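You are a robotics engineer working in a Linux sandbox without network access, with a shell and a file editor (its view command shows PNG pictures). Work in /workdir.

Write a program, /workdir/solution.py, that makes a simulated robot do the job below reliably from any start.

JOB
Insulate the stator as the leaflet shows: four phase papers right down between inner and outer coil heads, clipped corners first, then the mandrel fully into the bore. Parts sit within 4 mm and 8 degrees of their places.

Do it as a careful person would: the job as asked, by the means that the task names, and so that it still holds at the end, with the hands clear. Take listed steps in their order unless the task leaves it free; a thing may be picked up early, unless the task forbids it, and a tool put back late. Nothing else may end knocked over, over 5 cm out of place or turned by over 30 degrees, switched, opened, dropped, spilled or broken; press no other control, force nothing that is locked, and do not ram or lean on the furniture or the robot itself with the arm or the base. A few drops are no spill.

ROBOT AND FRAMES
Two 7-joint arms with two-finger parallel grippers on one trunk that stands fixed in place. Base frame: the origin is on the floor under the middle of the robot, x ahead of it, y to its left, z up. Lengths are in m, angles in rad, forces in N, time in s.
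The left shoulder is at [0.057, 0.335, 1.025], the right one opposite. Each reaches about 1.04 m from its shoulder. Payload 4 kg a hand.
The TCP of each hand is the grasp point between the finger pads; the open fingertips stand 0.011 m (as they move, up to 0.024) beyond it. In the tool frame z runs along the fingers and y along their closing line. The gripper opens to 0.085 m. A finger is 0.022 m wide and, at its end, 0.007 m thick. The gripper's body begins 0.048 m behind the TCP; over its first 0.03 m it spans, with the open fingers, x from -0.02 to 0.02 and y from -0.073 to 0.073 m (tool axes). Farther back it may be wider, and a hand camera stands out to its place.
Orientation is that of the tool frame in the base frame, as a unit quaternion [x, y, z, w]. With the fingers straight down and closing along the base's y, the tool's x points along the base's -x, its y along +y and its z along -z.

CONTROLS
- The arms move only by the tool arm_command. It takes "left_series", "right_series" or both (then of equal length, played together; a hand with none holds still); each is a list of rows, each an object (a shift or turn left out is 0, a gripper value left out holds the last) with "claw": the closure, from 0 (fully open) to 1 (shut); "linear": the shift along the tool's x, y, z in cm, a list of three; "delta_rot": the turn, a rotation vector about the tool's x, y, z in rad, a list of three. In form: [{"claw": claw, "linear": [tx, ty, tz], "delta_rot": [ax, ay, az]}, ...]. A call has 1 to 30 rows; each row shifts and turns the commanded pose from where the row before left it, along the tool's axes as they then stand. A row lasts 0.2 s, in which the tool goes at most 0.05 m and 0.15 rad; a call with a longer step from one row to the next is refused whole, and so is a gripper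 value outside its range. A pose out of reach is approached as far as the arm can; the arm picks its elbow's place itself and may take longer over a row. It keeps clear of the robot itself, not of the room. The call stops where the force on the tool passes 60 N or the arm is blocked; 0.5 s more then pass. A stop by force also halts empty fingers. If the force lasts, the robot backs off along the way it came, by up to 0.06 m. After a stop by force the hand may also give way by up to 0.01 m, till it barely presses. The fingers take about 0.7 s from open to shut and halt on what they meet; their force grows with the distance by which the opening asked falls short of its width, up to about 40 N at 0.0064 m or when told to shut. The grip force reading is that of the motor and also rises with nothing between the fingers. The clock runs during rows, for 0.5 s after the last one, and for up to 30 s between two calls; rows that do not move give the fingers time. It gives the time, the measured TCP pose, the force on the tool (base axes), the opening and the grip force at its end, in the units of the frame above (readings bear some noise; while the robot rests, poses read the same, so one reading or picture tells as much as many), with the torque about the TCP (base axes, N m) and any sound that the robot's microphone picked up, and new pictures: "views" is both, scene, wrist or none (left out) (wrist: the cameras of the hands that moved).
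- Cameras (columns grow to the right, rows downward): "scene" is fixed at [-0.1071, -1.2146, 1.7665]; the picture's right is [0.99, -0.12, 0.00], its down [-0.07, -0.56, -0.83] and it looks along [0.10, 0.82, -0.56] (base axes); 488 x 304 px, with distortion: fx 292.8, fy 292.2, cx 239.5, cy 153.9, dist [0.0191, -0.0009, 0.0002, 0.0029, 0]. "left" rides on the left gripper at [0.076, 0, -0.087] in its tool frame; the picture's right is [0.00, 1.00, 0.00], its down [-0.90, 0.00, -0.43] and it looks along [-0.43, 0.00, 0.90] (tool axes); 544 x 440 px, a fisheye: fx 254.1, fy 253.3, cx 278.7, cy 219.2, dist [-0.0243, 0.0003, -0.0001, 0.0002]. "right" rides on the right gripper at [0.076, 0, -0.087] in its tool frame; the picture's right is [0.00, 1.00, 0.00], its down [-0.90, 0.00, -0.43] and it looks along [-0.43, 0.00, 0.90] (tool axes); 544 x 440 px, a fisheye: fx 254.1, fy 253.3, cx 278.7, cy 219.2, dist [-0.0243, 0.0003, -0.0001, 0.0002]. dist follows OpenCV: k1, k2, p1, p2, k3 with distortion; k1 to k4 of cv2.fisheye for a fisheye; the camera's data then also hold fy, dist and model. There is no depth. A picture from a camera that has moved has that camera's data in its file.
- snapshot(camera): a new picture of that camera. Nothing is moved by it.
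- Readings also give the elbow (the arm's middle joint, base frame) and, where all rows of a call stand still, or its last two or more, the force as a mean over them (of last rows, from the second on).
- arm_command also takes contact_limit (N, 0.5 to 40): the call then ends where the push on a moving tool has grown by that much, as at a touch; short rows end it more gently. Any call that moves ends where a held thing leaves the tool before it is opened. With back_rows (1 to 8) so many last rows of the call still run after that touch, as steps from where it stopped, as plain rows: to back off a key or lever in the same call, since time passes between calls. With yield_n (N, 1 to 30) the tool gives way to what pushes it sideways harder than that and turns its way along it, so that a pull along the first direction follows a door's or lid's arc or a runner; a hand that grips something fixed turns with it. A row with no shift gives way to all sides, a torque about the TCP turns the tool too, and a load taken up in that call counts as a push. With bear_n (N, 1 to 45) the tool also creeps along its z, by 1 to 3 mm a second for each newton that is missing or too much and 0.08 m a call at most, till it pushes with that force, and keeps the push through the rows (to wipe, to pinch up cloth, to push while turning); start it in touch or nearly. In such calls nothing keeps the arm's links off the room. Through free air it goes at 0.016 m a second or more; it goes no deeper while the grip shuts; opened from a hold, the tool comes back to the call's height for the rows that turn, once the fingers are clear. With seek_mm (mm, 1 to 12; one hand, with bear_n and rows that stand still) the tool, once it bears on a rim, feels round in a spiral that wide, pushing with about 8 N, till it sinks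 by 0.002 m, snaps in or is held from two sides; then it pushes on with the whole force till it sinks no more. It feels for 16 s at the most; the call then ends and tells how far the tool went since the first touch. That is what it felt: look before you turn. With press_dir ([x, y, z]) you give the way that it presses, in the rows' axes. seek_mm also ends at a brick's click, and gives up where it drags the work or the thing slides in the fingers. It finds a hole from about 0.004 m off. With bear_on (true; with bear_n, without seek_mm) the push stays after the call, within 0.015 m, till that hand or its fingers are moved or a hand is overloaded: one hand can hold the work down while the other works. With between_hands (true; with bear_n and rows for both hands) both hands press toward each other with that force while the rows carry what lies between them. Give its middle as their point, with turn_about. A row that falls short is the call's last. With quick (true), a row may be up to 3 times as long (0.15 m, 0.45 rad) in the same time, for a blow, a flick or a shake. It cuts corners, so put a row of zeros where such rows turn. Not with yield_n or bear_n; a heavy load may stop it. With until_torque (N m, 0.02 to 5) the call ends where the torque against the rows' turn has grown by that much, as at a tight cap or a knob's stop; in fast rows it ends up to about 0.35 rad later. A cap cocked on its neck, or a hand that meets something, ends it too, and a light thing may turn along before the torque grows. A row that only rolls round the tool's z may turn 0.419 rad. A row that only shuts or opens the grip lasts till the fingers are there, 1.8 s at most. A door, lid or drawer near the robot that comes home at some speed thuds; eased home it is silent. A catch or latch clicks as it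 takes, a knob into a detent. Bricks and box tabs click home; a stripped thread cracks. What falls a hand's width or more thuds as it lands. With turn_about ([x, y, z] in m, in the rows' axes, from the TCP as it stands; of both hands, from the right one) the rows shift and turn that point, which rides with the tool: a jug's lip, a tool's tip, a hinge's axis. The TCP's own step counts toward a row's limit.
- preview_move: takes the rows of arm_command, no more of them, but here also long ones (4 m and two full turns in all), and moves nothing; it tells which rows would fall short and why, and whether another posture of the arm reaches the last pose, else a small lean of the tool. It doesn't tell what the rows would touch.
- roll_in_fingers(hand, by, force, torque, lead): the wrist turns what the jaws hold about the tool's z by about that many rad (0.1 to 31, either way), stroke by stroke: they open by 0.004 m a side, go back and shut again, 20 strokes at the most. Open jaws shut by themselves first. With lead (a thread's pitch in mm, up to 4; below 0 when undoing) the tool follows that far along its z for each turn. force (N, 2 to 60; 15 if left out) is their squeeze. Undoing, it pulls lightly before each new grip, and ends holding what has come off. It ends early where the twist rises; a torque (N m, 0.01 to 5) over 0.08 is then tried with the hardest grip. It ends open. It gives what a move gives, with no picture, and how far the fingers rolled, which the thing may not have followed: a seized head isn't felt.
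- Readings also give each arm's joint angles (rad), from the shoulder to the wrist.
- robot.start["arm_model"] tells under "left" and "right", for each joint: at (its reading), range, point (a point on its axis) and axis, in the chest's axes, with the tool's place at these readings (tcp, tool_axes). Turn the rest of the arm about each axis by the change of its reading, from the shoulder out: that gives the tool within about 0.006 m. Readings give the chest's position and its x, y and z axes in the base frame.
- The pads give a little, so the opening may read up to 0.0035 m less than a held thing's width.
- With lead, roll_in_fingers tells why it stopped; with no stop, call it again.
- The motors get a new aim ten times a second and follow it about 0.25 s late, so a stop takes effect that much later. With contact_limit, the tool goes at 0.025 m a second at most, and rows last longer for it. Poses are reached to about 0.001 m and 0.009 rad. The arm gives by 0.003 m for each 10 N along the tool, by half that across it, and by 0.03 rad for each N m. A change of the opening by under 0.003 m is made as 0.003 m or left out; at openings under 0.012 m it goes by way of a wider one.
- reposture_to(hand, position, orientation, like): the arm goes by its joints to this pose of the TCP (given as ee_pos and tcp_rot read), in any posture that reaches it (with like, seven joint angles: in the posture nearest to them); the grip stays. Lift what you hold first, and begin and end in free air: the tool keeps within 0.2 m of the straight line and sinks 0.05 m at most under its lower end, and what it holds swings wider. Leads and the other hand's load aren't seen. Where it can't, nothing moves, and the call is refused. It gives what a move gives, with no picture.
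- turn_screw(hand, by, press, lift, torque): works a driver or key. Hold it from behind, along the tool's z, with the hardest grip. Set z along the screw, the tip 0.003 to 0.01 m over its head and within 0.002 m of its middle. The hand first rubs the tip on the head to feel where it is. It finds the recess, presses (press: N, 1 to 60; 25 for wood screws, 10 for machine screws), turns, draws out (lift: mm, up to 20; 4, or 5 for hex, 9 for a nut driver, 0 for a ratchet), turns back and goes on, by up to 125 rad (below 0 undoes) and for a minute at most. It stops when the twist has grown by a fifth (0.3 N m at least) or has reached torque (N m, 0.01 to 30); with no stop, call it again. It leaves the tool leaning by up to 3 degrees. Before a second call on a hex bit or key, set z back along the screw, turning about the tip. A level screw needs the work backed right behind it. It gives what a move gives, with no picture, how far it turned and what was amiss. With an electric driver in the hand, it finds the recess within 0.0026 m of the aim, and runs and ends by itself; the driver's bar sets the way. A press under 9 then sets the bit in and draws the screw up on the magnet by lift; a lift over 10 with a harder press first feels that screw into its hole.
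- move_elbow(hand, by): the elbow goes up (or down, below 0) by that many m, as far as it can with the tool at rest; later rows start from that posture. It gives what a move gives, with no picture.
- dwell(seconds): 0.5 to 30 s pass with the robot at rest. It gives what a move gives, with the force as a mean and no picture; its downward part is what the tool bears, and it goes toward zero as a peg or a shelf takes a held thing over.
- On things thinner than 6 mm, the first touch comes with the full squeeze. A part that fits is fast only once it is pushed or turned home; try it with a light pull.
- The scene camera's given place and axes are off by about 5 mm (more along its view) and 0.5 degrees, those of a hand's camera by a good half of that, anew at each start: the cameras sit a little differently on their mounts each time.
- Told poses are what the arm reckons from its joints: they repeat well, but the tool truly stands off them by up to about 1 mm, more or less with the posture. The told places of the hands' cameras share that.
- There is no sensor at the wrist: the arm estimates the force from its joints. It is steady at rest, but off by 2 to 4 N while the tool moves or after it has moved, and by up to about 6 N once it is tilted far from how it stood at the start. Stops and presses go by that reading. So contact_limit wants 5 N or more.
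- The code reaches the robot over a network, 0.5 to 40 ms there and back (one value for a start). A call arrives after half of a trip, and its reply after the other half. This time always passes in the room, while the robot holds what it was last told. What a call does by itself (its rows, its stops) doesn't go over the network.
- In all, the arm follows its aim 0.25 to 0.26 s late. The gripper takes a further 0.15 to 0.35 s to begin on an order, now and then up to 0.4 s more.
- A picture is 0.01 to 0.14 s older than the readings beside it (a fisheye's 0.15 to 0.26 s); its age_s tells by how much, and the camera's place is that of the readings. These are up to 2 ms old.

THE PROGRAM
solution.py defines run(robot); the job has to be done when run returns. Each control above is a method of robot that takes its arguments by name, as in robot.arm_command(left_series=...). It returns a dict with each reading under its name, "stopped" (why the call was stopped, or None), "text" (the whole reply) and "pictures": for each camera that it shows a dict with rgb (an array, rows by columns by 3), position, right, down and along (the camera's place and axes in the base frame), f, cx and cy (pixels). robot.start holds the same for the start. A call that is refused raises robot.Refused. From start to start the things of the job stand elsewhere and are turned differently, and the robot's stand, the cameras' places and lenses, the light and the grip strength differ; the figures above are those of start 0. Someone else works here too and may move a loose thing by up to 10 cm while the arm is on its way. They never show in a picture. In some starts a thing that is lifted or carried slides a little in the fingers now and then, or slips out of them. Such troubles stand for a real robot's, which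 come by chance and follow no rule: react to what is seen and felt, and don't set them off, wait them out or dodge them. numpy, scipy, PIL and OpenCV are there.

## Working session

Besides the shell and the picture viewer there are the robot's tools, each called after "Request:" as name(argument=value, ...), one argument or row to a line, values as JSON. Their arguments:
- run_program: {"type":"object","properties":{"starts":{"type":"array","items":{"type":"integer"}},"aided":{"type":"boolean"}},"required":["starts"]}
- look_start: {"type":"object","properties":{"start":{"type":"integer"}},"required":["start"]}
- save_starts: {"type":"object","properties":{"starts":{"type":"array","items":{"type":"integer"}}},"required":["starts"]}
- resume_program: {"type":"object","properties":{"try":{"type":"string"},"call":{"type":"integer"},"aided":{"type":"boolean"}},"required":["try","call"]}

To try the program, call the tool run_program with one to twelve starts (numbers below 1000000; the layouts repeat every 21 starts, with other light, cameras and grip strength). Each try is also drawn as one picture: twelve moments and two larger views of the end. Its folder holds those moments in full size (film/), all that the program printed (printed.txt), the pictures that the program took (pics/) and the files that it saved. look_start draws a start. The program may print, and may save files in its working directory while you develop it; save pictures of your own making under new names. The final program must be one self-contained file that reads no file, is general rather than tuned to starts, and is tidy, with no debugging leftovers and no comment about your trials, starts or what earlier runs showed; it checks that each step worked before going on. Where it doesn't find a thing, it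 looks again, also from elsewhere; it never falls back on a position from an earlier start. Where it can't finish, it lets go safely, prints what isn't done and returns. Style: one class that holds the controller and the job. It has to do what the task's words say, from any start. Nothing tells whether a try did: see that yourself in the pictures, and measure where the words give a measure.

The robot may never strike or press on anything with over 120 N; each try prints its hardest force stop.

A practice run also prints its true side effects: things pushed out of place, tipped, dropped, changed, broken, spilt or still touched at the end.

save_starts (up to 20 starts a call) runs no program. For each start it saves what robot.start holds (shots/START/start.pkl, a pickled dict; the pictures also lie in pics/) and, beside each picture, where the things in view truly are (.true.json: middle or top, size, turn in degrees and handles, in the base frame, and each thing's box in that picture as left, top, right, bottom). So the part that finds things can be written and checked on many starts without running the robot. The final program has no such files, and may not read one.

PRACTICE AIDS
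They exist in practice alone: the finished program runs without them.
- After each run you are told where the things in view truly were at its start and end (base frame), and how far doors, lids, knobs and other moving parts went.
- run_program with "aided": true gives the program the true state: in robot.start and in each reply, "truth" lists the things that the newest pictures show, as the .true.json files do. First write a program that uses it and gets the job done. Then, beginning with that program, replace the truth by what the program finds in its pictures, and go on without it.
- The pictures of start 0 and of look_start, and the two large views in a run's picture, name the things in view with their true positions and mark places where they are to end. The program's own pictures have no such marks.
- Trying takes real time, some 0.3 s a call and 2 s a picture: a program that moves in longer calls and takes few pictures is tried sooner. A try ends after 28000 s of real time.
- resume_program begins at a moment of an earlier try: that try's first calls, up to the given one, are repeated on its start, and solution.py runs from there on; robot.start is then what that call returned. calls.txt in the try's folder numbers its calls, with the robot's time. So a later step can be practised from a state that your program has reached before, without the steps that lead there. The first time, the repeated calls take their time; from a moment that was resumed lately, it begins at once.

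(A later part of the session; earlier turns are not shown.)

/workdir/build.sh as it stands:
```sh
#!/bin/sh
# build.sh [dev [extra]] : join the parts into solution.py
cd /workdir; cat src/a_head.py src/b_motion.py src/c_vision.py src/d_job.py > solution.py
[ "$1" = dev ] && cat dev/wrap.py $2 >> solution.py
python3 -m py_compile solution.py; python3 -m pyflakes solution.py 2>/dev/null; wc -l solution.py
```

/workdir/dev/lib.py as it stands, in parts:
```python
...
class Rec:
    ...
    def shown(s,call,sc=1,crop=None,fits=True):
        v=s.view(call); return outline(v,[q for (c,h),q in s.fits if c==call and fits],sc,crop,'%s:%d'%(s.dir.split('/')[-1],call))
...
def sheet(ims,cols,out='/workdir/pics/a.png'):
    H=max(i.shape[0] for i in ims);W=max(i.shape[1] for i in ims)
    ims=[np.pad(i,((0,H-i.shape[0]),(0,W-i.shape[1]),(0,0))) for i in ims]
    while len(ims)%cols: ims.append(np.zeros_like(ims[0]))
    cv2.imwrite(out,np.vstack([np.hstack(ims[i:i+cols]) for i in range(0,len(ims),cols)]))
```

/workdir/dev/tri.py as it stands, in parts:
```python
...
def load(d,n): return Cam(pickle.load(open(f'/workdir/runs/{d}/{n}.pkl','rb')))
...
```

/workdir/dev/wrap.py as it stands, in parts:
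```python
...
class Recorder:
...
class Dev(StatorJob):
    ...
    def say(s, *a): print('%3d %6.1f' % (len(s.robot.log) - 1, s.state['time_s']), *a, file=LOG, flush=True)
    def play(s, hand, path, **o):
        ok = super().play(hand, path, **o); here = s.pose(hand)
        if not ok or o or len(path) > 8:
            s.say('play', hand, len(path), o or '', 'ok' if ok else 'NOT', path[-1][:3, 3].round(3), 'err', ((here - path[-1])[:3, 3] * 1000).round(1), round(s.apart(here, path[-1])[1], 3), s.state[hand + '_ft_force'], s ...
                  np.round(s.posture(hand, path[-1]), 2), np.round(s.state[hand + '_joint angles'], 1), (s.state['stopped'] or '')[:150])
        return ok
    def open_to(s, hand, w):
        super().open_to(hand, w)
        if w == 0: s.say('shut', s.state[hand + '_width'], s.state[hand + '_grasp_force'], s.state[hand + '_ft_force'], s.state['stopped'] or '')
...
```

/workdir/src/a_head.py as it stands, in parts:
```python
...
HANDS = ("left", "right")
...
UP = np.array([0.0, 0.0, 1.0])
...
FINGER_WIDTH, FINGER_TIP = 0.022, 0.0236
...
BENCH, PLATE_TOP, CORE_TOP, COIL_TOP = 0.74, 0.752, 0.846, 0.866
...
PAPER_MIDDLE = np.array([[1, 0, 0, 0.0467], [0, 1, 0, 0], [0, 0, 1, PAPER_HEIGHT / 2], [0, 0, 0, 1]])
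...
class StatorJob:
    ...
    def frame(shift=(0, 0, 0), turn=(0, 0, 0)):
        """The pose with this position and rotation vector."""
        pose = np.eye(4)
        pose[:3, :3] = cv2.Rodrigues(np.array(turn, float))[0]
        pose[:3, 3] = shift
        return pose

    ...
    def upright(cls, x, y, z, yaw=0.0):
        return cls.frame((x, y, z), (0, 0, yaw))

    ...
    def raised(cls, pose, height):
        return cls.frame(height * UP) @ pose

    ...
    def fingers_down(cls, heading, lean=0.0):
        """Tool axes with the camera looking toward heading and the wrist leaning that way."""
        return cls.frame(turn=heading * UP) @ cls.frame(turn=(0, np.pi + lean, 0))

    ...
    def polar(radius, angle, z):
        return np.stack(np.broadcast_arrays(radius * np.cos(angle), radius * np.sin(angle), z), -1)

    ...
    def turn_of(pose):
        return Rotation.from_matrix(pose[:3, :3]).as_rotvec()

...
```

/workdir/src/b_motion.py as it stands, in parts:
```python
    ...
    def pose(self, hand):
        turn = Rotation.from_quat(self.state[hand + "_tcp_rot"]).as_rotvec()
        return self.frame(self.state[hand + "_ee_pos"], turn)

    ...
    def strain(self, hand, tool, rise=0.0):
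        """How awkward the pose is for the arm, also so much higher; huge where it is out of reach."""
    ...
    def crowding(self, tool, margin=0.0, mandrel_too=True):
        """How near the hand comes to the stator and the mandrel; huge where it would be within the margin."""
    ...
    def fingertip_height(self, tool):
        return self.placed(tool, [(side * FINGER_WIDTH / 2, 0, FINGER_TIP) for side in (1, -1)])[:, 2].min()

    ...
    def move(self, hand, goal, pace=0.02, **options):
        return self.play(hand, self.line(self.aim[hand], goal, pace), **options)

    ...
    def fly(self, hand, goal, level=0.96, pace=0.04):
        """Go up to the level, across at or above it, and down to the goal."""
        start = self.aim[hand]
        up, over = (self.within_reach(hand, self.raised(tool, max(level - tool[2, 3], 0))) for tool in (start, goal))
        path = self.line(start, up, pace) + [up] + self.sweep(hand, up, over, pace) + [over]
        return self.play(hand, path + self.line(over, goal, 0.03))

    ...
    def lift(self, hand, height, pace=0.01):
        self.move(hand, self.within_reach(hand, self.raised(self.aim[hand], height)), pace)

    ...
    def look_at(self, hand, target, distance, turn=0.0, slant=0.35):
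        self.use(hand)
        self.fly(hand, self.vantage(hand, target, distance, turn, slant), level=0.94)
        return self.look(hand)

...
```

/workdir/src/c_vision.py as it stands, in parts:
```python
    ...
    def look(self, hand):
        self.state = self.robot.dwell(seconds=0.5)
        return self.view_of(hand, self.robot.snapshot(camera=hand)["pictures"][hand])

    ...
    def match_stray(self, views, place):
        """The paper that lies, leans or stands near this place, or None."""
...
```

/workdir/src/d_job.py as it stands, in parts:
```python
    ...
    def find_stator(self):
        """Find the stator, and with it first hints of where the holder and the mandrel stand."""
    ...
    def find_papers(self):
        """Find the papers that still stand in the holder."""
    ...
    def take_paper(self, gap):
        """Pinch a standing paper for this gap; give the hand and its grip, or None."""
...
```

```bash
cd /workdir && cat dev/t13.py dev/x_edge.py; grep -h DROP runs/*/log.txt | cut -c1-200; ls runs | tail -30
```

```text
import sys; sys.path.insert(0,'/workdir/dev')
from lib import *
from multiprocessing import Pool
cases=pickle.load(open('/workdir/dev/drops.pkl','rb'))
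def one(k):
    d,calls,T=cases[k]; r=Rec(d if d.startswith('/') else '/workdir/'+d); j=r.job
    j.firmness=np.diag(np.r_[0.001,0.001,0.01,np.tile([0.001]*3+[0.002]*3,2)]**-2.)
    for c in r.shots:
        h=r.log[c][1]['camera']
        if h not in j.grey: j.measure_stator(r.view(c))
    vs=[r.view(c) for c in calls]; t=np.array(T[0][0]); t0=time.time()
    if vs[0].hand not in j.grey: return '%d no grey'%k,None
    P=j.spot_strays(vs[0]); near=min(P,key=lambda p:norm(p-t)) if P else None
    P2=j.spot_strays(vs[1]); near2=min(P2,key=lambda p:norm(p-t)) if P2 else None
    s='%d T%s tilt%d | n%d off%s n%d off%s'%(k,t,T[0][2],len(P),None if near is None else round(1000*norm((near-t)[:2])),len(P2),None if near2 is None else round(1000*norm((near2-t)[:2])))
    at=near2 if near2 is not None and norm((near2-t)[:2])<0.03 else near
    if at is None or norm((at-t)[:2])>0.03: at=np.r_[t[:2],0.748]; s+=' (truth)'
    last=[]; m=j.match
    def mm(*a,**k): f=m(*a,**k); last.append(f); return f
    j.match=mm
    p=j.match_stray(vs[1:],at); f=max(last[-4:],key=lambda f:f.likeness); c=(f.pose@PAPER_MIDDLE)[:3,3]
    s+=' | err%s tilt%.0f nx%.1f c%d l%s %s %.0fs'%(((c-t)*1000).round(),np.degrees(np.arccos(f.pose[2,2])),f.pose[2,0],f.contrast,np.round([g.likeness for g in last[-4:]],2),'' if p is not None else 'NONE',time.time()-t0)
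    ims=[]
    for v in vs[1:]:
        ctr=j.project(v,t).astype(int); ims.append(outline(v,[j.project(v,j.placed(f.pose,j.paper_pieces()))],1.6,(max(ctr[0]-60,0),max(ctr[1]-55,0),ctr[0]+60,ctr[1]+55),str(k)))
    return s,ims
cv2.setNumThreads(1)
with Pool(8) as p: R=p.map(one,range(len(cases)))
for s,_ in R: print(s)
sheet(sum((i for _,i in R if i),[]),8)

def run(robot):
    rec = Recorder(robot); s = Dev(rec); s.fits = []
    for hand in HANDS: s.park(hand)
    hand = 'left'; first = True
    for edge in (0.39, 0.44, 0.54):
        for y in (-0.2, -0.05, 0.1, 0.25, 0.4):
            out = []
            for az in (-65, -45, -25, 0, 25, 45, 65):
                a = np.radians(az); z = np.array([np.cos(a), np.sin(a), 0]); x = np.cross(UP, z) * (1 if az > 0 else -1)
                tool = np.eye(4); tool[:3, :3] = np.transpose([x, np.cross(z, x), z]); tool[:3, 3] = np.array([edge, y, 0.745]) - 0.025 * z
                over = s.raised(tool, 0.15)
                path = s.line(s.aim[hand], over, 0.06); path = [s.between(s.aim[hand], over, k / 24) for k in range(1, 25)] + s.line(over, tool, 0.04)
                steps = [inv(p) @ q for p, q in zip([s.aim[hand]] + path, path)]
                rows = [{"linear": (100 * st[:3, 3]).tolist(), "delta_rot": s.turn_of(st).tolist()} for st in steps]
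                r = robot.preview_move(left_series=rows)
                if first: print(r); first = False
                s.say(edge, y, az, np.round(s.posture(hand, tool), 2), r['text'][:330].replace('\n', ' | '))
 29   62.4 DROP far row 9 of 13 at [ 0.718 -0.006  0.94 ] [([0.663, 0.109, 0.75], 10.0, 90, [0.74, 0.759])] r 0.128
 53  108.7 DROP right row 9 of 17 at [0.627 0.005 0.939] [([0.606, 0.064, 0.752], -50.0, 62, [0.739, 0.764])] r 0.105
 72  143.0 DROP near row 3 of 32 at [0.569 0.17  0.94 ] [([0.565, 0.19, 0.77], -27.0, 0, [0.752, 0.788])] r 0.234
 93  183.1 DROP left row 17 of 26 at [0.653 0.06  0.94 ] [([0.589, 0.125, 0.751], 77.0, 112, [0.736, 0.766])] r 0.165
 30   67.2 DROP far row 8 of 13 at [0.765 0.096 0.94 ] [([0.784, 0.238, 0.744], -39.0, 90, [0.74, 0.748])] r 0.170
 30   61.3 DROP far row 6 of 14 at [0.795 0.131 0.941] [([0.83, 0.161, 0.744], 59.0, 90, [0.739, 0.748])] r 0.145
 66  119.9 DROP right row 9 of 20 at [0.746 0.09  0.94 ] [([0.651, 0.266, 0.77], -14.0, 0, [0.752, 0.788]), ([0.737, 0.122, 0.751], 92.0, 93, [0.74, 0.761])] r 0.265
 86  154.0 DROP near row 9 of 34 at [0.7  0.19 0.94] [([0.7, 0.147, 0.744], -105.0, 90, [0.74, 0.748])] r 0.137
109  196.3 DROP left row 7 of 24 at [0.69  0.208 0.94 ] [([0.643, 0.208, 0.75], -39.0, 90, [0.74, 0.759])] r 0.220
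 28   54.6 DROP far row 2 of 12 at [ 0.686 -0.369  0.941] [([0.714, -0.362, 0.768], -146.0, 90, [0.763, 0.773])] r 0.174
 47   86.4 DROP right row 5 of 17 at [ 0.658 -0.448  0.94 ] [([0.726, -0.437, 0.768], -129.0, 90, [0.761, 0.775])] r 0.161
 68  119.6 DROP near row 6 of 31 at [ 0.695 -0.456  0.941] [([0.709, -0.462, 0.764], -124.0, 91, [0.757, 0.772]), ([0.674, -0.49, 0.749], 170.0, 75, [0.736, 0.762])] r 0.144
 98  182.7 DROP left row 9 of 25 at [ 0.651 -0.395  0.94 ] [([0.668, -0.404, 0.756], 20.0, 40, [0.739, 0.773])] r 0.113
 28   60.1 DROP far row 6 of 13 at [0.736 0.145 0.939] [([0.751, 0.215, 0.744], -134.0, 90, [0.74, 0.748])] r 0.139
 52  103.5 DROP right row 7 of 20 at [0.614 0.164 0.94 ] [([0.613, 0.161, 0.744], -31.0, 90, [0.74, 0.748])] r 0.135
 71  139.0 DROP near row 18 of 35 at [0.633 0.157 0.939] [([0.62, 0.195, 0.746], 3.0, 90, [0.74, 0.751])] r 0.153
 91  177.3 DROP left row 15 of 23 at [0.697 0.153 0.94 ] [([0.641, 0.218, 0.761], 72.0, 130, [0.741, 0.781])] r 0.160
 30   61.1 DROP far row 3 of 16 at [0.722 0.172 0.94 ] [([0.731, 0.218, 0.782], 26.0, 0, [0.764, 0.8])] r 0.295
 50   98.0 DROP right row 19 of 26 at [ 0.651 -0.092  0.94 ] [([0.664, -0.077, 0.756], -167.0, 90, [0.751, 0.76])] r 0.008
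 69  136.1 DROP near row 19 of 40 at [0.638 0.048 0.94 ] [([0.628, 0.038, 0.749], -90.0, 75, [0.737, 0.761]), ([0.709, 0.208, 0.768], -5.0, 90, [0.764, 0.772])] r 0.116
 41   82.3 DROP far row 6 of 15 at [ 0.624 -0.065  0.94 ] [([0.577, -0.047, 0.746], -40.0, 90, [0.735, 0.756])] r 0.118
 65  128.5 DROP right row 9 of 24 at [0.616 0.057 0.94 ] [([0.634, 0.08, 0.752], -162.0, 120, [0.739, 0.766])] r 0.203
 85  168.4 DROP near row 4 of 33 at [0.545 0.023 0.94 ] [([0.518, 0.024, 0.767], -70.0, 90, [0.763, 0.772])] r 0.209
106  207.7 DROP left row 14 of 18 at [ 0.667 -0.069  0.94 ] [([0.604, 0.007, 0.752], 100.0, 108, [0.735, 0.768])] r 0.143
016_start37
017_start0
017_start11
017_start13
017_start15
017_start17
017_start3
017_start7
018_start0
019_start40
019_start41
019_start42
019_start43
020_start40
020_start41
020_start43
021_start44
021_start45
021_start46
021_start47
021_start48
021_start49
021_start50
021_start51
021_start52
021_start53
021_start54
021_start55
022_start48
022_start50
```

```bash
cd /workdir && cat > dev/x_lay.py <<'EOF'

def lay(s, x, y, boat, yaw=None):
    """development only: lay a paper flat on the bench"""
    hand, grip = s.take_paper('near')
    s.lift(hand, 0.03, 0.006)
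    best = None
    for a in np.radians(np.arange(0, 360, 15)) if yaw is None else [yaw]:
        paper = s.upright(x, y, BENCH + 0.006, a) @ s.frame(turn=(0, 0.5 if boat else -0.5, 0)) @ s.frame((-0.048, 0, 0))
        tool = paper @ grip
        c = s.strain(hand, tool, 0.1) + s.crowding(tool)
        if best is None or c < best[0]: best = c, tool
    s.fly(hand, s.raised(best[1], 0.004)); s.open_to(hand, 0.06); s.lift(hand, 0.06)
    s.look_at(hand, np.r_[x, y, BENCH], 0.2)
    T = min((t for t in s.robot.truth if 'curved' in t['name']), key=lambda t: norm(np.array(t['centre'][:2]) - (x, y)))
    s.say('LAID', T['centre'], T['yaw'], T['tilt'], T['foot_top_z'])
    return hand, np.array(T['centre'])

def truth_near(s, p):
    T = min((t for t in s.robot.truth if 'curved' in t['name']), key=lambda t: norm(np.array(t['centre']) - p))
    return T['centre'], T['yaw'], T['tilt'], T['foot_top_z']
EOF
cat > dev/x_fric.py <<'EOF'

def run(robot):
    rec = Recorder(robot); job = s = Dev(rec); job.fits = []
    try:
        s.find_stator(); s.find_papers()
        for boat, y in ((True, 0.06), (False, -0.06)):
            hand, at = lay(s, s.belief[0] - 0.16, s.belief[1] + y, boat)
            paper = s.match_stray([s.look_at(hand, at, 0.2, t) for t in (-1, 1)], at)
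            sign = 1
            for width, across, lean, force in ((0, 0, 0, 6), (0, 1, 0, 6), (0.012, 1, 0, 6), (0.012, 0, 0, 6), (0.0, 0, 0.6, 6)):
                mid = (paper @ PAPER_MIDDLE)[:3, 3]; top = np.arctan2(paper[1, 2], paper[0, 2])
                twist = sign * 0.8; shift = np.array([0, sign * 0.03, 0]); sign = -sign
                def tool_at(h): return s.frame(np.r_[mid[:2], BENCH + 0.007]) @ s.fingers_down(h, lean) @ s.frame((FINGER_WIDTH / 2 * (lean > 0), 0, -FINGER_TIP))
                h = min((top + across * np.pi / 2 + k * np.pi for k in (0, 1)), key=lambda h: s.strain(hand, tool_at(h)) + s.strain(hand, tool_at(h + twist)) + s.crowding(tool_at(h)))
                s.open_to(hand, width)
                s.fly(hand, s.raised(tool_at(h), 0.012), level=0.85)
                s.move(hand, s.raised(tool_at(h), -0.012), 0.003, contact_limit=5)
                s.say('touch', s.fingertip_height(s.pose(hand)), s.state[hand + '_ft_force'])
                start = s.aim[hand]; pivot = s.frame(mid)
                change = s.frame(shift) @ pivot @ s.frame(turn=twist * UP) @ inv(pivot)
                s.move(hand, change @ start, 0.01, bear_n=force, press_dir=(-UP @ start[:3, :3]).tolist())
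                s.say('dragged', s.fingertip_height(s.pose(hand)), s.state[hand + '_ft_force'], s.state['text'][-200:].replace('\n', '|'))
                s.aim[hand] = s.pose(hand); s.lift(hand, 0.03, 0.004)
                want = change @ paper; at = (want @ PAPER_MIDDLE)[:3, 3]
                paper = s.match_stray([s.look_at(hand, at, 0.2, t) for t in (-0.7, 0.7)], at)
                d = paper @ inv(want)
                s.say('RESULT boat', boat, width, across, lean, 'off', ((paper @ PAPER_MIDDLE)[:3, 3] - at).round(4), 'turn', np.degrees(s.turn_of(d)).round(), 'of', round(np.degrees(twist)), truth_near(s, at))
    except Exception:
        print(traceback.format_exc()[-300:])
    pickle.dump(dict(log=rec.log, fits=job.fits, belief=job.belief), open('record.pkl', 'wb'))
EOF
python3 - <<'EOF'
import pickle
L=pickle.load(open('/workdir/dev/layouts.pkl','rb'))
print(type(L)); 
k=list(L)[0] if isinstance(L,dict) else 0
print(L[k] if len(str(L[k]))<3000 else str(L[k])[:3000])
EOF
./build.sh dev "dev/x_lay.py dev/x_fric.py"
```

```text
<class 'dict'>
{'stator': (0.658, -0.023), 'papers': [[0.528, 0.207], [0.565, 0.191], [0.601, 0.174], [0.638, 0.158]], 'yaw': -24.0, 'mandrel': [0.641, -0.29]}
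1157 solution.py
```

Request:
run_program(
  starts=[0],
  aided=true,
)

```text
start 0: the program ran to its end; ended at 112 s after 47 calls; force stops 0; side effects: none; picture: runs/023_start0/film.png
truly, at the start (base frame, m): curved phase paper middle [0.528, 0.207, 0.77], turned -24.0 degrees; curved phase paper middle [0.565, 0.191, 0.77], turned -24.0 degrees; curved phase paper middle [0.601, 0.174, 0.77], turned -24.0 degrees; curved phase paper middle [0.638, 0.158, 0.77], turned -24.0 degrees; short stepped mandrel middle [0.641, -0.29, 0.793], turned 126.0 degrees; phase paper holder middle [0.582, 0.183, 0.752], turned -24.0 degrees
truly, at the end (base frame, m): curved phase paper middle [0.501, 0.025, 0.744], turned 147.0 degrees; curved phase paper middle [0.566, 0.191, 0.77], turned -25.0 degrees; curved phase paper middle [0.602, 0.174, 0.77], turned -24.0 degrees; curved phase paper middle [0.639, 0.157, 0.77], turned -24.0 degrees; short stepped mandrel middle [0.641, -0.29, 0.793], turned 126.0 degrees; phase paper holder middle [0.583, 0.183, 0.752], turned -25.0 degrees; ball bearing middle [0.56, -0.49, 0.744], turned -90.0 degrees; ball bearing middle [0.56, -0.56, 0.744], turned -90.0 degrees; cream terminal board middle [0.61, 0.43, 0.751], turned -10.0 degrees; preload washer middle [0.56, -0.64, 0.759], turned -90.0 degrees
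truly, parts that move: brown spares mailer right front ear turns from 90 (shut) to 0 (open) degrees: -0 at the start, -0 to -0 on the way, -0 at the end; brown spares mailer right inner wall turns from 90 (shut) to 0 (open) degrees: 0 at the start, 0 to 0 on the way, 0 at the end; brown spares mailer right wall top turns from 90 (shut) to 0 (open) degrees: 0 at the start, 0 to 0 on the way, 0 at the end; brown spares mailer right outer wall turns from 90 (shut) to 0 (open) degrees: -0 at the start, -0 to -0 on the way, -0 at the end
Traceback (most recent call last):
  File "solution.py", line 1153, in run
    d = paper @ inv(want)
        ~~~~~~^~~~~~~~~~~
ValueError: matmul: Input operand 0 does not have enough dimensions (has 0, gufunc core with signature (n?,k),(k,m?)->(n?,m?) requires 1)
```

```bash
cd /workdir && grep -n -A60 LAID runs/023_start0/log.txt | grep -v "match curved.*l 0\.[0-6]" | cut -c1-260 | head -50; python3 - <<'EOF'
import sys; sys.path.insert(0,'/workdir/dev')
from lib import *
r=Rec('023_start0'); print(r.shots)
sheet([r.shown(c,1,None,False) for c in r.shots[-4:]],2)
EOF
```

```text
49: 30   67.9 LAID [0.501, 0.024, 0.744] 145.0 90 [0.74, 0.748]
50- 31   72.4 play left 19  ok [0.504 0.109 0.831] err [-0.2 -0.2 -0. ] 0.002 [0.4, -0.7, -1.5] 0.0604 [ 0.48  0.72 -1.75] [-0.3  0.9 -0.9  1.7  0.6  0.7  0.8] 
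51- 34   79.6 play left 28  ok [ 0.422 -0.008  0.831] err [ 0.1 -0.2 -0.4] 0.006 [-2.6, 0.2, 0.4] 0.0604 [0.48 0.72 1.75] [ 0.9  0.7 -0.2  1.8  0.7  0.8 -1.9] 
53- 36   80.7 match curved [0.5015 0.0242 0.7443] yaw 45.1 tilt 84.7 c 73 l 0.96 moved [0.5 0.2 0.3] [ 3.5 -4.1 10.1] TRUE-est [-0.5 -0.2 -0.3] 145.0 90
54- 36   80.7 match curved [0.5026 0.0243 0.7428] yaw 120.7 tilt 89.1 c 75 l 0.97 moved [ 1.6  0.3 -1.2] [-2.  -0.9 10.1] TRUE-est [-1.6 -0.3  1.2] 145.0 90
55- 36   80.7 match curved [0.5015 0.0243 0.7443] yaw 61.4 tilt 85.3 c 73 l 0.96 moved [0.5 0.3 0.3] [  4.7  -0.9 -34.9] TRUE-est [-0.5 -0.3 -0.3] 145.0 90
56- 36   80.7 match curved [0.5018 0.0249 0.743 ] yaw 141.2 tilt 89.3 c 74 l 0.96 moved [ 0.8  0.9 -1. ] [ -3.6  -9.1 -34.7] TRUE-est [-0.8 -0.9  1. ] 145.0 90
59- 36   80.7 match curved [0.502  0.0248 0.7444] yaw 148.5 tilt 90.0 c 75 l 0.98 moved [1.  0.8 0.4] [0.2 0.3 9.9] TRUE-est [-1.  -0.8 -0.4] 145.0 90
60- 36   80.7 match curved [0.5021 0.0242 0.7429] yaw 95.0 tilt 96.3 c 74 l 0.95 moved [ 1.1  0.2 -1.1] [-8.3 -0.   9.6] TRUE-est [-1.1 -0.2  1.1] 145.0 90
61- 36   80.7 match curved [0.5019 0.0248 0.7445] yaw 147.2 tilt 90.0 c 75 l 0.98 moved [0.9 0.8 0.5] [  0.2   0.6 -35.1] TRUE-est [-0.9 -0.8 -0.5] 145.0 90
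62- 36   80.7 match curved [0.502  0.0244 0.7433] yaw 93.8 tilt 97.8 c 74 l 0.95 moved [ 1.   0.4 -0.7] [ -9.5  -3.7 -35.3] TRUE-est [-1.  -0.4  0.7] 145.0 90
64- 36   80.7 match curved [0.5015 0.0246 0.7449] yaw 26.4 tilt 86.8 c 63 l 0.82 moved [-0.4 -0.2  0.5] [ 1.4 -3.5  0.2] TRUE-est [-0.5 -0.6 -0.9] 145.0 90
65- 36   80.7 match curved [0.5024 0.0242 0.7433] yaw 78.7 tilt 95.3 c 56 l 0.73 moved [ 0.5 -0.6 -1.1] [-5.9  0.9  0.1] TRUE-est [-1.4 -0.2  0.7] 145.0 90
66- 36   80.7 match curved [0.5019 0.0248 0.7438] yaw 145.8 tilt 90.1 c 64 l 0.83 moved [-0.   0.  -0.6] [-4.2 -6.2  0.2] TRUE-est [-0.9 -0.8  0.2] 145.0 90
67- 36   80.7 match curved [0.5018 0.025  0.7449] yaw -32.6 tilt 90.1 c 76 l 0.98 moved [-0.2  0.2  0.6] [-1.1 -1.7  0.1] TRUE-est [-0.8 -1.  -0.9] 145.0 90
68- 37   87.6 shut 0.0 29.9 [-2.3, 0.5, 0.2] 
69- 38   94.2 play left 30  ok [0.502 0.025 0.783] err [ 0.2 -0.4  0.1] 0.002 [-2.0, 0.1, -1.6] 0.0 [ 0.55  0.82 -1.57] [ 0.1  1.  -0.9  1.5  0.9  1.1  0.9] 
70- 39   96.6 play left 9 {'contact_limit': 5} NOT [0.502 0.025 0.759] err [0.1 0.1 6. ] 0.0 [-1.2, 1.3, -0.6] 0.0 [ 0.54  0.77 -1.57] [ 0.1  1.1 -0.9  1.5  0.9  1.   0.9] stopped in row 9 (left hand): the force on the tool changed by as much as was asked; the
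71- 39   96.6 touch 0.741 [-1.2, 1.3, -0.6]
72- 40   98.9 play left 9 {'bear_n': 6, 'press_dir': [2.852505804833333e-16, 1.4857471046595263e-16, 1.0]} ok [0.502 0.055 0.765] err [ 0.6 -4.  -0.3] 0.009 [-2.0, -2.5, 6.4] 0.0 [ 0.53  0.74 -0.82] [ 0.2  1.  -0.7  1.6  0.8  0.9  0.3] 
73- 40   98.9 dragged 0.7406551543931584 [-2.0, -2.5, 6.4] -0.3351, 1.443]|left joints allow a turn about the tool's z of: [3.142, -4.712]|chest position: [-0.0002, -0.0002, 1.0248]|chest axes: [[1.0, 0.0, 0.0002], [0.0, 1.0, 0.0001], [-0.0002, -0.0001, 1.0]]
74- 41  101.0 play left 8  NOT [0.502 0.051 0.794] err [ 0.4  4.3 -4.3] 0.012 [-2.7, 0.6, -1.9] 0.0 [ 0.53  0.81 -0.83] [ 0.1  0.9 -0.7  1.5  0.7  0.9  0.3] 
75- 42  104.2 play left 13  ok [0.478 0.128 0.839] err [-0.4 -0.  -1.1] 0.009 [-1.4, 0.8, 0.2] 0.0 [ 0.43  0.56 -1.28] [-0.3  0.7 -0.8  1.9  0.6  0.6  0.4] 
76- 45  110.5 play left 23  ok [0.425 0.044 0.839] err [-0.4  0.3  0.2] 0.007 [-1.8, 0.3, -0.4] 0.0 [0.43 0.56 1.28] [ 0.6  0.6 -0.3  1.9  0.7  0.6 -1.5] 
80- 47  111.5 match curved [0.502  0.06   0.7447] yaw -114.9 tilt 90.4 c -1 l -0.03 moved [ 0.2  5.  -0.2] [-0.8  0.4 -3.3] TRUE-est [ -1.  -35.   -0.7] 147.0 90
83- 47  111.5 match curved [0.5068 0.0396 0.7493] yaw -127.5 tilt 19.9 c 47 l 0.82 moved [  5.  -15.4   4.4] [19.8  2.2  9.1] TRUE-est [ -5.8 -14.6  -5.3] 147.0 90
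85- 47  111.5 match curved [0.5031 0.0592 0.7449] yaw 157.0 tilt 91.5 c -2 l -0.05 moved [ 1.4  4.3 -0. ] [ 0.6  1.6 -0.8] TRUE-est [ -2.1 -34.2  -0.9] 147.0 90
[7, 10, 13, 16, 20, 30, 33, 36, 44, 47]
```

View /workdir/pics/a.png

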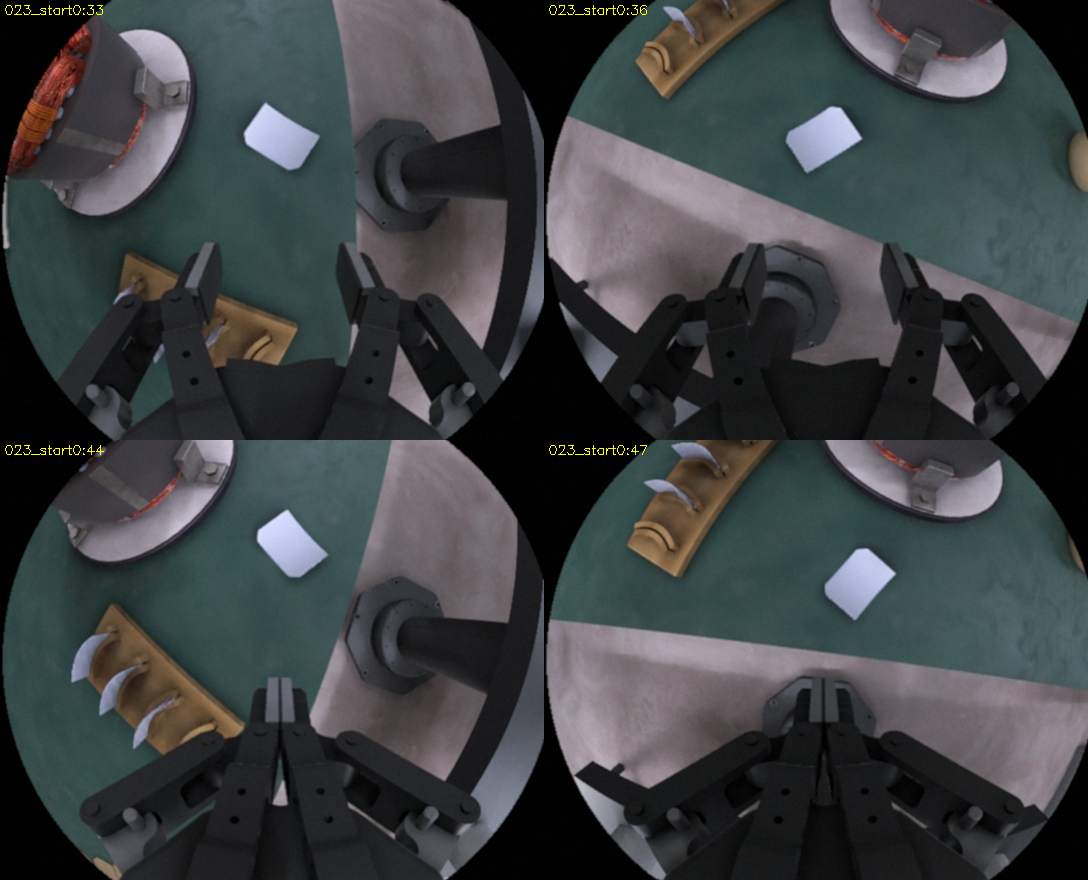

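```bash
cd /workdir && python3 - <<'EOF'
import sys; sys.path.insert(0,'/workdir/dev')
from lib import *
r=Rec('023_start0')
for c in (39,40,41): print(c, r.log[c][2]['text'][:900],'\n')
EOF
```

```text
39 time_s: 96.6
left_ee_pos: [0.5019, 0.0251, 0.7646]
left_tcp_rot: [-0.462, 0.887, 0.0, 0.0]
left_ft_force: [-1.2, 1.3, -0.6]
left_moment: [-0.37, -0.24, 0.08]
left_width: 0.0
left_grasp_force: 29.8
left_joint angles: [0.141, 1.068, -0.888, 1.494, 0.916, 1.03, 0.916]
left_elbow: [0.424, 0.2858, 1.232]
right_ee_pos: [0.3924, -0.4551, 1.1239]
right_tcp_rot: [0.985, -0.173, -0.001, 0.0]
right_ft_force: [0.9, 0.3, -0.4]
right_moment: [-0.24, 0.14, -0.17]
right_width: 0.0852
right_grasp_force: 0.0
right_joint angles: [0.021, 0.094, 0.435, 1.517, -0.04, 1.541, 0.066]
right_elbow: [0.1029, -0.3351, 1.443]
left joints allow a turn about the tool's z of: [2.269, -5.411]
chest position: [-0.0001, -0.0001, 1.0248]
chest axes: [[1.0, 0.0, 0.0], [0.0, 1.0, 0.0], [0.0, 0.0, 1.0]]
stopped in row 9 (left hand): the force on the tool changed by as much as was asked; the commanded pose now lies on the row's 

40 time_s: 98.9
left_ee_pos: [0.5024, 0.0512, 0.7643]
left_tcp_rot: [0.768, -0.64, 0.001, 0.002]
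left_ft_force: [-2.0, -2.5, 6.4]
left_moment: [-0.37, -0.19, -0.03]
left_width: 0.0
left_grasp_force: 30.5
left_joint angles: [0.161, 0.974, -0.71, 1.553, 0.752, 0.901, 0.255]
left_elbow: [0.4018, 0.2818, 1.2651]
right_ee_pos: [0.3922, -0.4551, 1.1239]
right_tcp_rot: [0.985, -0.173, -0.001, 0.0]
right_ft_force: [-0.1, 0.0, -0.3]
right_moment: [-0.2, 0.01, -0.1]
right_width: 0.0852
right_grasp_force: 0.0
right_joint angles: [0.021, 0.094, 0.435, 1.517, -0.04, 1.541, 0.066]
right_elbow: [0.1029, -0.3351, 1.443]
left joints allow a turn about the tool's z of: [3.142, -4.712]
chest position: [-0.0002, -0.0002, 1.0248]
chest axes: [[1.0, 0.0, 0.0002], [0.0, 1.0, 0.0001], [-0.0002, -0.0001, 1.0]] 

41 time_s: 101.0
left_ee_pos: [0.5028, 0.0555, 0.79]
left_tcp_rot: [0.771, -0.637, -0.001, -0.002]
left_ft_force: [-2.7, 0.6, -1.9]
left_moment: [-0.23, -0.53, -0.01]
left_width: 0.0
left_grasp_force: 29.8
left_joint angles: [0.148, 0.93, -0.728, 1.546, 0.719, 0.949, 0.271]
left_elbow: [0.3919, 0.2871, 1.28]
right_ee_pos: [0.3924, -0.4551, 1.1239]
right_tcp_rot: [0.985, -0.173, -0.001, 0.0]
right_ft_force: [-0.2, 0.1, -0.3]
right_moment: [-0.21, -0.01, -0.12]
right_width: 0.0852
right_grasp_force: 0.0
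right_joint angles: [0.021, 0.094, 0.435, 1.517, -0.04, 1.541, 0.066]
right_elbow: [0.1029, -0.3351, 1.443]
left joints allow a turn about the tool's z of: [3.142, -4.712]
chest position: [-0.0001, -0.0001, 1.0248]
chest axes: [[1.0, 0.0, 0.0], [0.0, 1.0, 0.0], [0.0, 0.0, 1.0]] 
```

```bash
cd /workdir && cat > dev/x_res.py <<'EOF'

def resumed(robot, belief):
    st = robot.start
    if 'chest position' not in st or 'left_ee_pos' not in st: st = dict(robot.dwell(seconds=0.5), truth=st.get('truth', []))
    st = dict(st); st.setdefault('arm_model', {h: {'point': [0, np.array([0.057, 0.335 * k, 0])]} for h, k in (('left', 1), ('right', -1))}); st.setdefault('pictures', {})
    rec = Recorder(robot); rec.start = st; s = Dev(rec); s.fits = []
    s.belief[:len(belief)] = belief; s.surveyed = set(HANDS); s.parked = {'right'}; s.active = 'left'
    return rec, s

def true_paper(s, hand, p):
    s.look(hand)
    T = min((t for t in s.robot.truth if 'curved' in t['name']), key=lambda t: norm(np.array(t['centre']) - p))
    return np.array(T['centre']), T['yaw'], T['tilt'], T['foot_top_z']
EOF
cat > dev/x_fric.py <<'EOF'

def run(robot):
    rec, s = resumed(robot, (0.658, -0.023, 0)); hand = 'left'
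    try:
        mid, yaw, *_ = true_paper(s, hand, (0.5, 0.02, 0.74)); sign = 1
        for width, across, lean, force, along in ((0, 0, 0, 3, 0), (0, 0, 0, 6, 0), (0, 0, 0, 6, 1), (0, 1, 0, 6, 0), (0, 1, 0, 12, 0), (0.012, 0, 0, 6, 0), (0, 0, 0.5, 6, 0), (0, 1, 0.5, 6, 1)):
            top = np.radians(yaw)
            shift = s.polar(0.012 * sign, top + along * np.pi / 2, 0); sign = -sign
            def tool_at(h): return s.frame(np.r_[mid[:2], BENCH + 0.007]) @ s.fingers_down(h, lean) @ s.frame((FINGER_WIDTH / 2 * (lean > 0), 0, -FINGER_TIP))
            h = min((top + across * np.pi / 2 + k * np.pi for k in (0, 1)), key=lambda h: s.strain(hand, tool_at(h)) + s.crowding(tool_at(h)))
            s.open_to(hand, width)
            s.fly(hand, s.raised(tool_at(h), 0.006), level=0.80)
            s.move(hand, s.raised(tool_at(h), -0.005), 0.003)
            start = s.aim[hand]; d = (-UP @ start[:3, :3]).tolist()
            s.play(hand, [start] * 5, bear_n=force, press_dir=d); s.aim[hand] = start = s.pose(hand)
            s.say('touch', s.fingertip_height(s.pose(hand)), s.state[hand + '_ft_force'])
            s.move(hand, s.frame(shift) @ start, 0.003, bear_n=force, press_dir=d)
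            s.say('dragged', s.fingertip_height(s.pose(hand)), s.state[hand + '_ft_force'], (s.pose(hand) - start)[:3, 3])
            s.aim[hand] = s.pose(hand); s.lift(hand, 0.03, 0.006)
            new, yaw2, *r = true_paper(s, hand, mid)
            s.say('RESULT', width, across, lean, force, along, 'asked', shift, 'went', new - mid, yaw2 - yaw, r); mid, yaw = new, yaw2
    except Exception:
        print(traceback.format_exc()[-300:])
    pickle.dump(dict(log=rec.log, fits=s.fits, belief=s.belief), open('record.pkl', 'wb'))
EOF
./build.sh dev "dev/x_res.py dev/x_fric.py"; sed -n 30,40p runs/023_start0/calls.txt | cut -c1-150
```

```text
1144 solution.py
30 68.0 s snapshot
31 72.4 s arm_command
32 73.4 s dwell
33 73.4 s snapshot
34 79.6 s arm_command
35 80.7 s dwell
36 80.7 s snapshot
37 87.6 s arm_command
38 94.2 s arm_command
39 96.6 s arm_command
40 98.9 s arm_command
```

Request:
resume_program(
  try="023_start0",
  call=35,
  aided=true,
)

```text
start 0: the program ran to its end; ended at 197 s after 70 calls; force stops 0; side effects: none; picture: runs/024_start0/film.png
truly, at the start (base frame, m): curved phase paper middle [0.528, 0.207, 0.77], turned -24.0 degrees; curved phase paper middle [0.565, 0.191, 0.77], turned -24.0 degrees; curved phase paper middle [0.601, 0.174, 0.77], turned -24.0 degrees; curved phase paper middle [0.638, 0.158, 0.77], turned -24.0 degrees; short stepped mandrel middle [0.641, -0.29, 0.793], turned 126.0 degrees; phase paper holder middle [0.582, 0.183, 0.752], turned -24.0 degrees
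truly, at the end (base frame, m): curved phase paper middle [0.498, 0.027, 0.744], turned -35.0 degrees; curved phase paper middle [0.566, 0.191, 0.77], turned -25.0 degrees; curved phase paper middle [0.602, 0.174, 0.77], turned -24.0 degrees; curved phase paper middle [0.639, 0.157, 0.77], turned -24.0 degrees; short stepped mandrel middle [0.641, -0.29, 0.793], turned 126.0 degrees; phase paper holder middle [0.583, 0.183, 0.752], turned -25.0 degrees; ball bearing middle [0.56, -0.49, 0.744], turned -90.0 degrees; ball bearing middle [0.56, -0.56, 0.744], turned -90.0 degrees; cream terminal board middle [0.61, 0.43, 0.751], turned -10.0 degrees; preload washer middle [0.56, -0.64, 0.759], turned -90.0 degrees
truly, parts that move: brown spares mailer right front ear turns from 90 (shut) to 0 (open) degrees: -0 at the start, -0 to -0 on the way, -0 at the end; brown spares mailer right inner wall turns from 90 (shut) to 0 (open) degrees: 0 at the start, 0 to 0 on the way, 0 at the end; brown spares mailer right wall top turns from 90 (shut) to 0 (open) degrees: 0 at the start, 0 to 0 on the way, 0 at the end; brown spares mailer right outer wall turns from 90 (shut) to 0 (open) degrees: -0 at the start, -0 to -0 on the way, -0 at the end
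```

```bash
cd /workdir && d=$(ls -d runs/* | tail -1); echo $d; grep -E "RESULT|touch|dragged" $d/log.txt | cut -c1-200
```

```text
runs/024_start0
  6   91.5 touch 0.7417805729040716 [-3.0, 1.4, 3.4]
  7   93.0 dragged 0.7418388162641272 [-0.8, -0.2, 3.3] [-0.0083  0.0058  0.0001]
 10   95.8 RESULT 0 0 0 3 0 asked [-0.0098  0.0069  0.    ] went [0. 0. 0.] -180.0 [90, [0.74, 0.748]]
 14  101.2 touch 0.741892497416865 [-3.3, 2.5, 6.5]
 15  102.5 dragged 0.7417758646739006 [1.5, -2.0, 5.1] [-0.0067  0.005   0.    ]
 18  105.3 RESULT 0 0 0 6 0 asked [-0.0098  0.0069  0.    ] went [-0.001  0.     0.   ] 0.0 [90, [0.739, 0.748]]
 24  123.2 touch 0.7419 [-2.8, 3.2, 6.4]
 25  124.5 dragged 0.7417532337432337 [-3.0, -1.4, 4.4] [ 0.0056  0.0066 -0.0001]
 28  127.3 RESULT 0 0 0 6 1 asked [0.0069 0.0098 0.    ] went [0.001 0.002 0.   ] 0.0 [90, [0.739, 0.748]]
 32  135.5 touch 0.7406406460514081 [-3.3, 1.7, 6.2]
 33  137.0 dragged 0.7409624080957703 [0.9, -2.2, 5.0] [-0.0069  0.0045  0.0003]
 36  139.8 RESULT 0 1 0 6 0 asked [-0.0098  0.0069  0.    ] went [0. 0. 0.] 0.0 [90, [0.74, 0.748]]
 40  145.2 touch 0.740689885364532 [-4.5, 4.6, 12.3]
 41  146.5 dragged 0.7407894963423156 [-7.0, 5.2, 11.0] [ 0.0081 -0.006   0.0001]
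 44  149.3 RESULT 0 1 0 12 0 asked [ 0.0098 -0.0069  0.    ] went [ 0.001 -0.001  0.   ] 0.0 [90, [0.74, 0.748]]
 49  164.0 touch 0.7418724736987541 [-4.4, 1.9, 6.3]
 50  165.3 dragged 0.7419896913168288 [0.7, -0.3, 5.1] [-0.0065  0.005   0.0002]
 53  168.1 RESULT 0.012 0 0 6 0 asked [-0.0098  0.0069  0.    ] went [-0.001  0.001  0.   ] 180.0 [90, [0.74, 0.748]]
 58  180.0 touch 0.7402046820262127 [-3.5, 2.3, 6.2]
 59  181.4 dragged 0.7405254139468636 [0.4, -2.5, 4.2] [-0.0072  0.0044  0.0003]
 62  184.1 RESULT 0 0 0.5 6 0 asked [-0.0098  0.0069  0.    ] went [-0.003  0.002  0.   ] -180.0 [90, [0.74, 0.748]]
 66  192.6 touch 0.7404214919144496 [-4.8, 2.7, 7.8]
 67  194.1 dragged 0.7407296479525423 [-1.4, 4.6, 6.0] [-0.0045 -0.008   0.0003]
 70  196.8 RESULT 0 1 0.5 6 1 asked [-0.0069 -0.0098  0.    ] went [ 0.    -0.001  0.   ] 0.0 [90, [0.74, 0.748]]
```

```bash
cd /workdir && sed -i 's/with Pool(8)/with Pool(2)/; s/1.6,(max(ctr\[0\]-60,0),max(ctr\[1\]-55,0),ctr\[0\]+60,ctr\[1\]+55)/1.1,(max(ctr[0]-85,0),max(ctr[1]-75,0),ctr[0]+85,ctr[1]+75)/' dev/t13.py && python3 dev/t13.py | cut -c1-150
```

```text
0 T[0.663 0.109 0.75 ] tilt90 | n2 off10 n3 off7 | err[0. 1. 1.] tilt90 nx1.0 c61 l[0.81 0.72 0.8  0.93]  7s
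1 T[0.606 0.064 0.752] tilt62 | n3 off2 n3 off5 | err[1. 2. 1.] tilt60 nx-0.9 c74 l[0.95 0.67 0.64 0.71]  7s
2 T[0.565 0.19  0.77 ] tilt0 | n3 off130 n3 off126 (truth) | err[0. 1. 6.] tilt178 nx0.0 c86 l[0.96 0.47 0.46 0.96]  6s
3 T[0.589 0.125 0.751] tilt112 | n3 off12 n3 off13 | err[0. 1. 2.] tilt113 nx-0.9 c82 l[0.82 0.52 0.67 0.97]  7s
4 T[0.784 0.238 0.744] tilt90 | n1 off9 n2 off9 | err[-2.  1. -0.] tilt89 nx-1.0 c60 l[0.77 0.69 0.78 0.92]  7s
5 T[0.83  0.161 0.744] tilt90 | n1 off6 n2 off6 | err[ 1. -0.  1.] tilt90 nx-1.0 c74 l[0.83 0.74 0.77 0.97]  6s
6 T[0.651 0.266 0.77 ] tilt0 | n2 off164 n3 off55 (truth) | err[ 1. -1.  3.] tilt1 nx0.0 c107 l[0.98 0.48 0.44 0.98]  7s
7 T[0.7   0.147 0.744] tilt90 | n3 off9 n3 off9 | err[ 0. -1.  1.] tilt89 nx-1.0 c85 l[0.82 0.86 0.86 0.96]  8s
8 T[0.643 0.208 0.75 ] tilt90 | n3 off7 n3 off8 | err[ 0. -0.  1.] tilt90 nx1.0 c77 l[0.82 0.71 0.8  0.94]  7s
9 T[ 0.714 -0.362  0.768] tilt90 | n3 off9 n2 off9 | err[-1.  1. -2.] tilt91 nx-1.0 c79 l[0.77 0.7  0.75 0.89]  7s
10 T[ 0.726 -0.437  0.768] tilt90 | n3 off12 n2 off12 | err[-1.  1. -1.] tilt87 nx-1.0 c89 l[0.83 0.81 0.88 0.94]  7s
11 T[ 0.709 -0.462  0.764] tilt91 | n3 off16 n2 off13 | err[-0.  1. -0.] tilt91 nx1.0 c85 l[0.85 0.77 0.85 0.95]  7s
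12 T[ 0.668 -0.404  0.756] tilt40 | n3 off11 n3 off14 | err[ 0.  2. 18.] tilt139 nx0.6 c38 l[0.52 0.37 0.36 0.61] NONE 7s
13 T[0.751 0.215 0.744] tilt90 | n1 off6 n3 off7 | err[-0. -1.  1.] tilt90 nx-1.0 c61 l[0.83 0.77 0.84 0.99]  7s
14 T[0.613 0.161 0.744] tilt90 | n2 off5 n2 off3 | err[ 1. -0.  1.] tilt89 nx-1.0 c70 l[0.79 0.66 0.76 0.95]  5s
15 T[0.62  0.195 0.746] tilt90 | n2 off17 n2 off17 | err[  1. -13.  -2.] tilt175 nx0.1 c19 l[0.47 0.19 0.24 0.43] NONE 7s
16 T[0.641 0.218 0.761] tilt130 | n3 off8 n3 off8 | err[ 1. -0.  1.] tilt131 nx-0.7 c67 l[0.77 0.4  0.5  0.91]  7s
17 T[0.731 0.218 0.782] tilt0 | n1 off13 n0 offNone | err[-1. -0.  2.] tilt2 nx-0.0 c69 l[0.94 0.47 0.47 0.96]  4s
18 T[ 0.664 -0.077  0.756] tilt90 | n3 off285 n1 off340 (truth) | err[-16.   2. -11.] tilt22 nx0.1 c9 l[0.35 0.24 0.19 0.35] NONE 7s
19 T[0.628 0.038 0.749] tilt75 | n2 off5 n1 off8 | err[-1.  0.  0.] tilt75 nx-0.9 c64 l[0.79 0.72 0.68 0.94]  8s
20 T[ 0.577 -0.047  0.746] tilt90 | n3 off7 n2 off5 | err[0. 0. 0.] tilt90 nx-1.0 c63 l[0.83 0.81 0.87 0.96]  7s
21 T[0.634 0.08  0.752] tilt120 | n2 off8 n2 off4 | err[-0. -0.  0.] tilt120 nx-0.9 c52 l[0.79 0.5  0.56 0.92]  7s
22 T[0.518 0.024 0.767] tilt90 | n3 off4 n3 off3 | err[0. 0. 1.] tilt92 nx1.0 c95 l[0.85 0.71 0.88 0.97]  7s
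23 T[0.604 0.007 0.752] tilt108 | n3 off67 n3 off64 (truth) | err[-1.  0. -1.] tilt108 nx-0.9 c64 l[0.81 0.66 0.82 0.96]  7s
```

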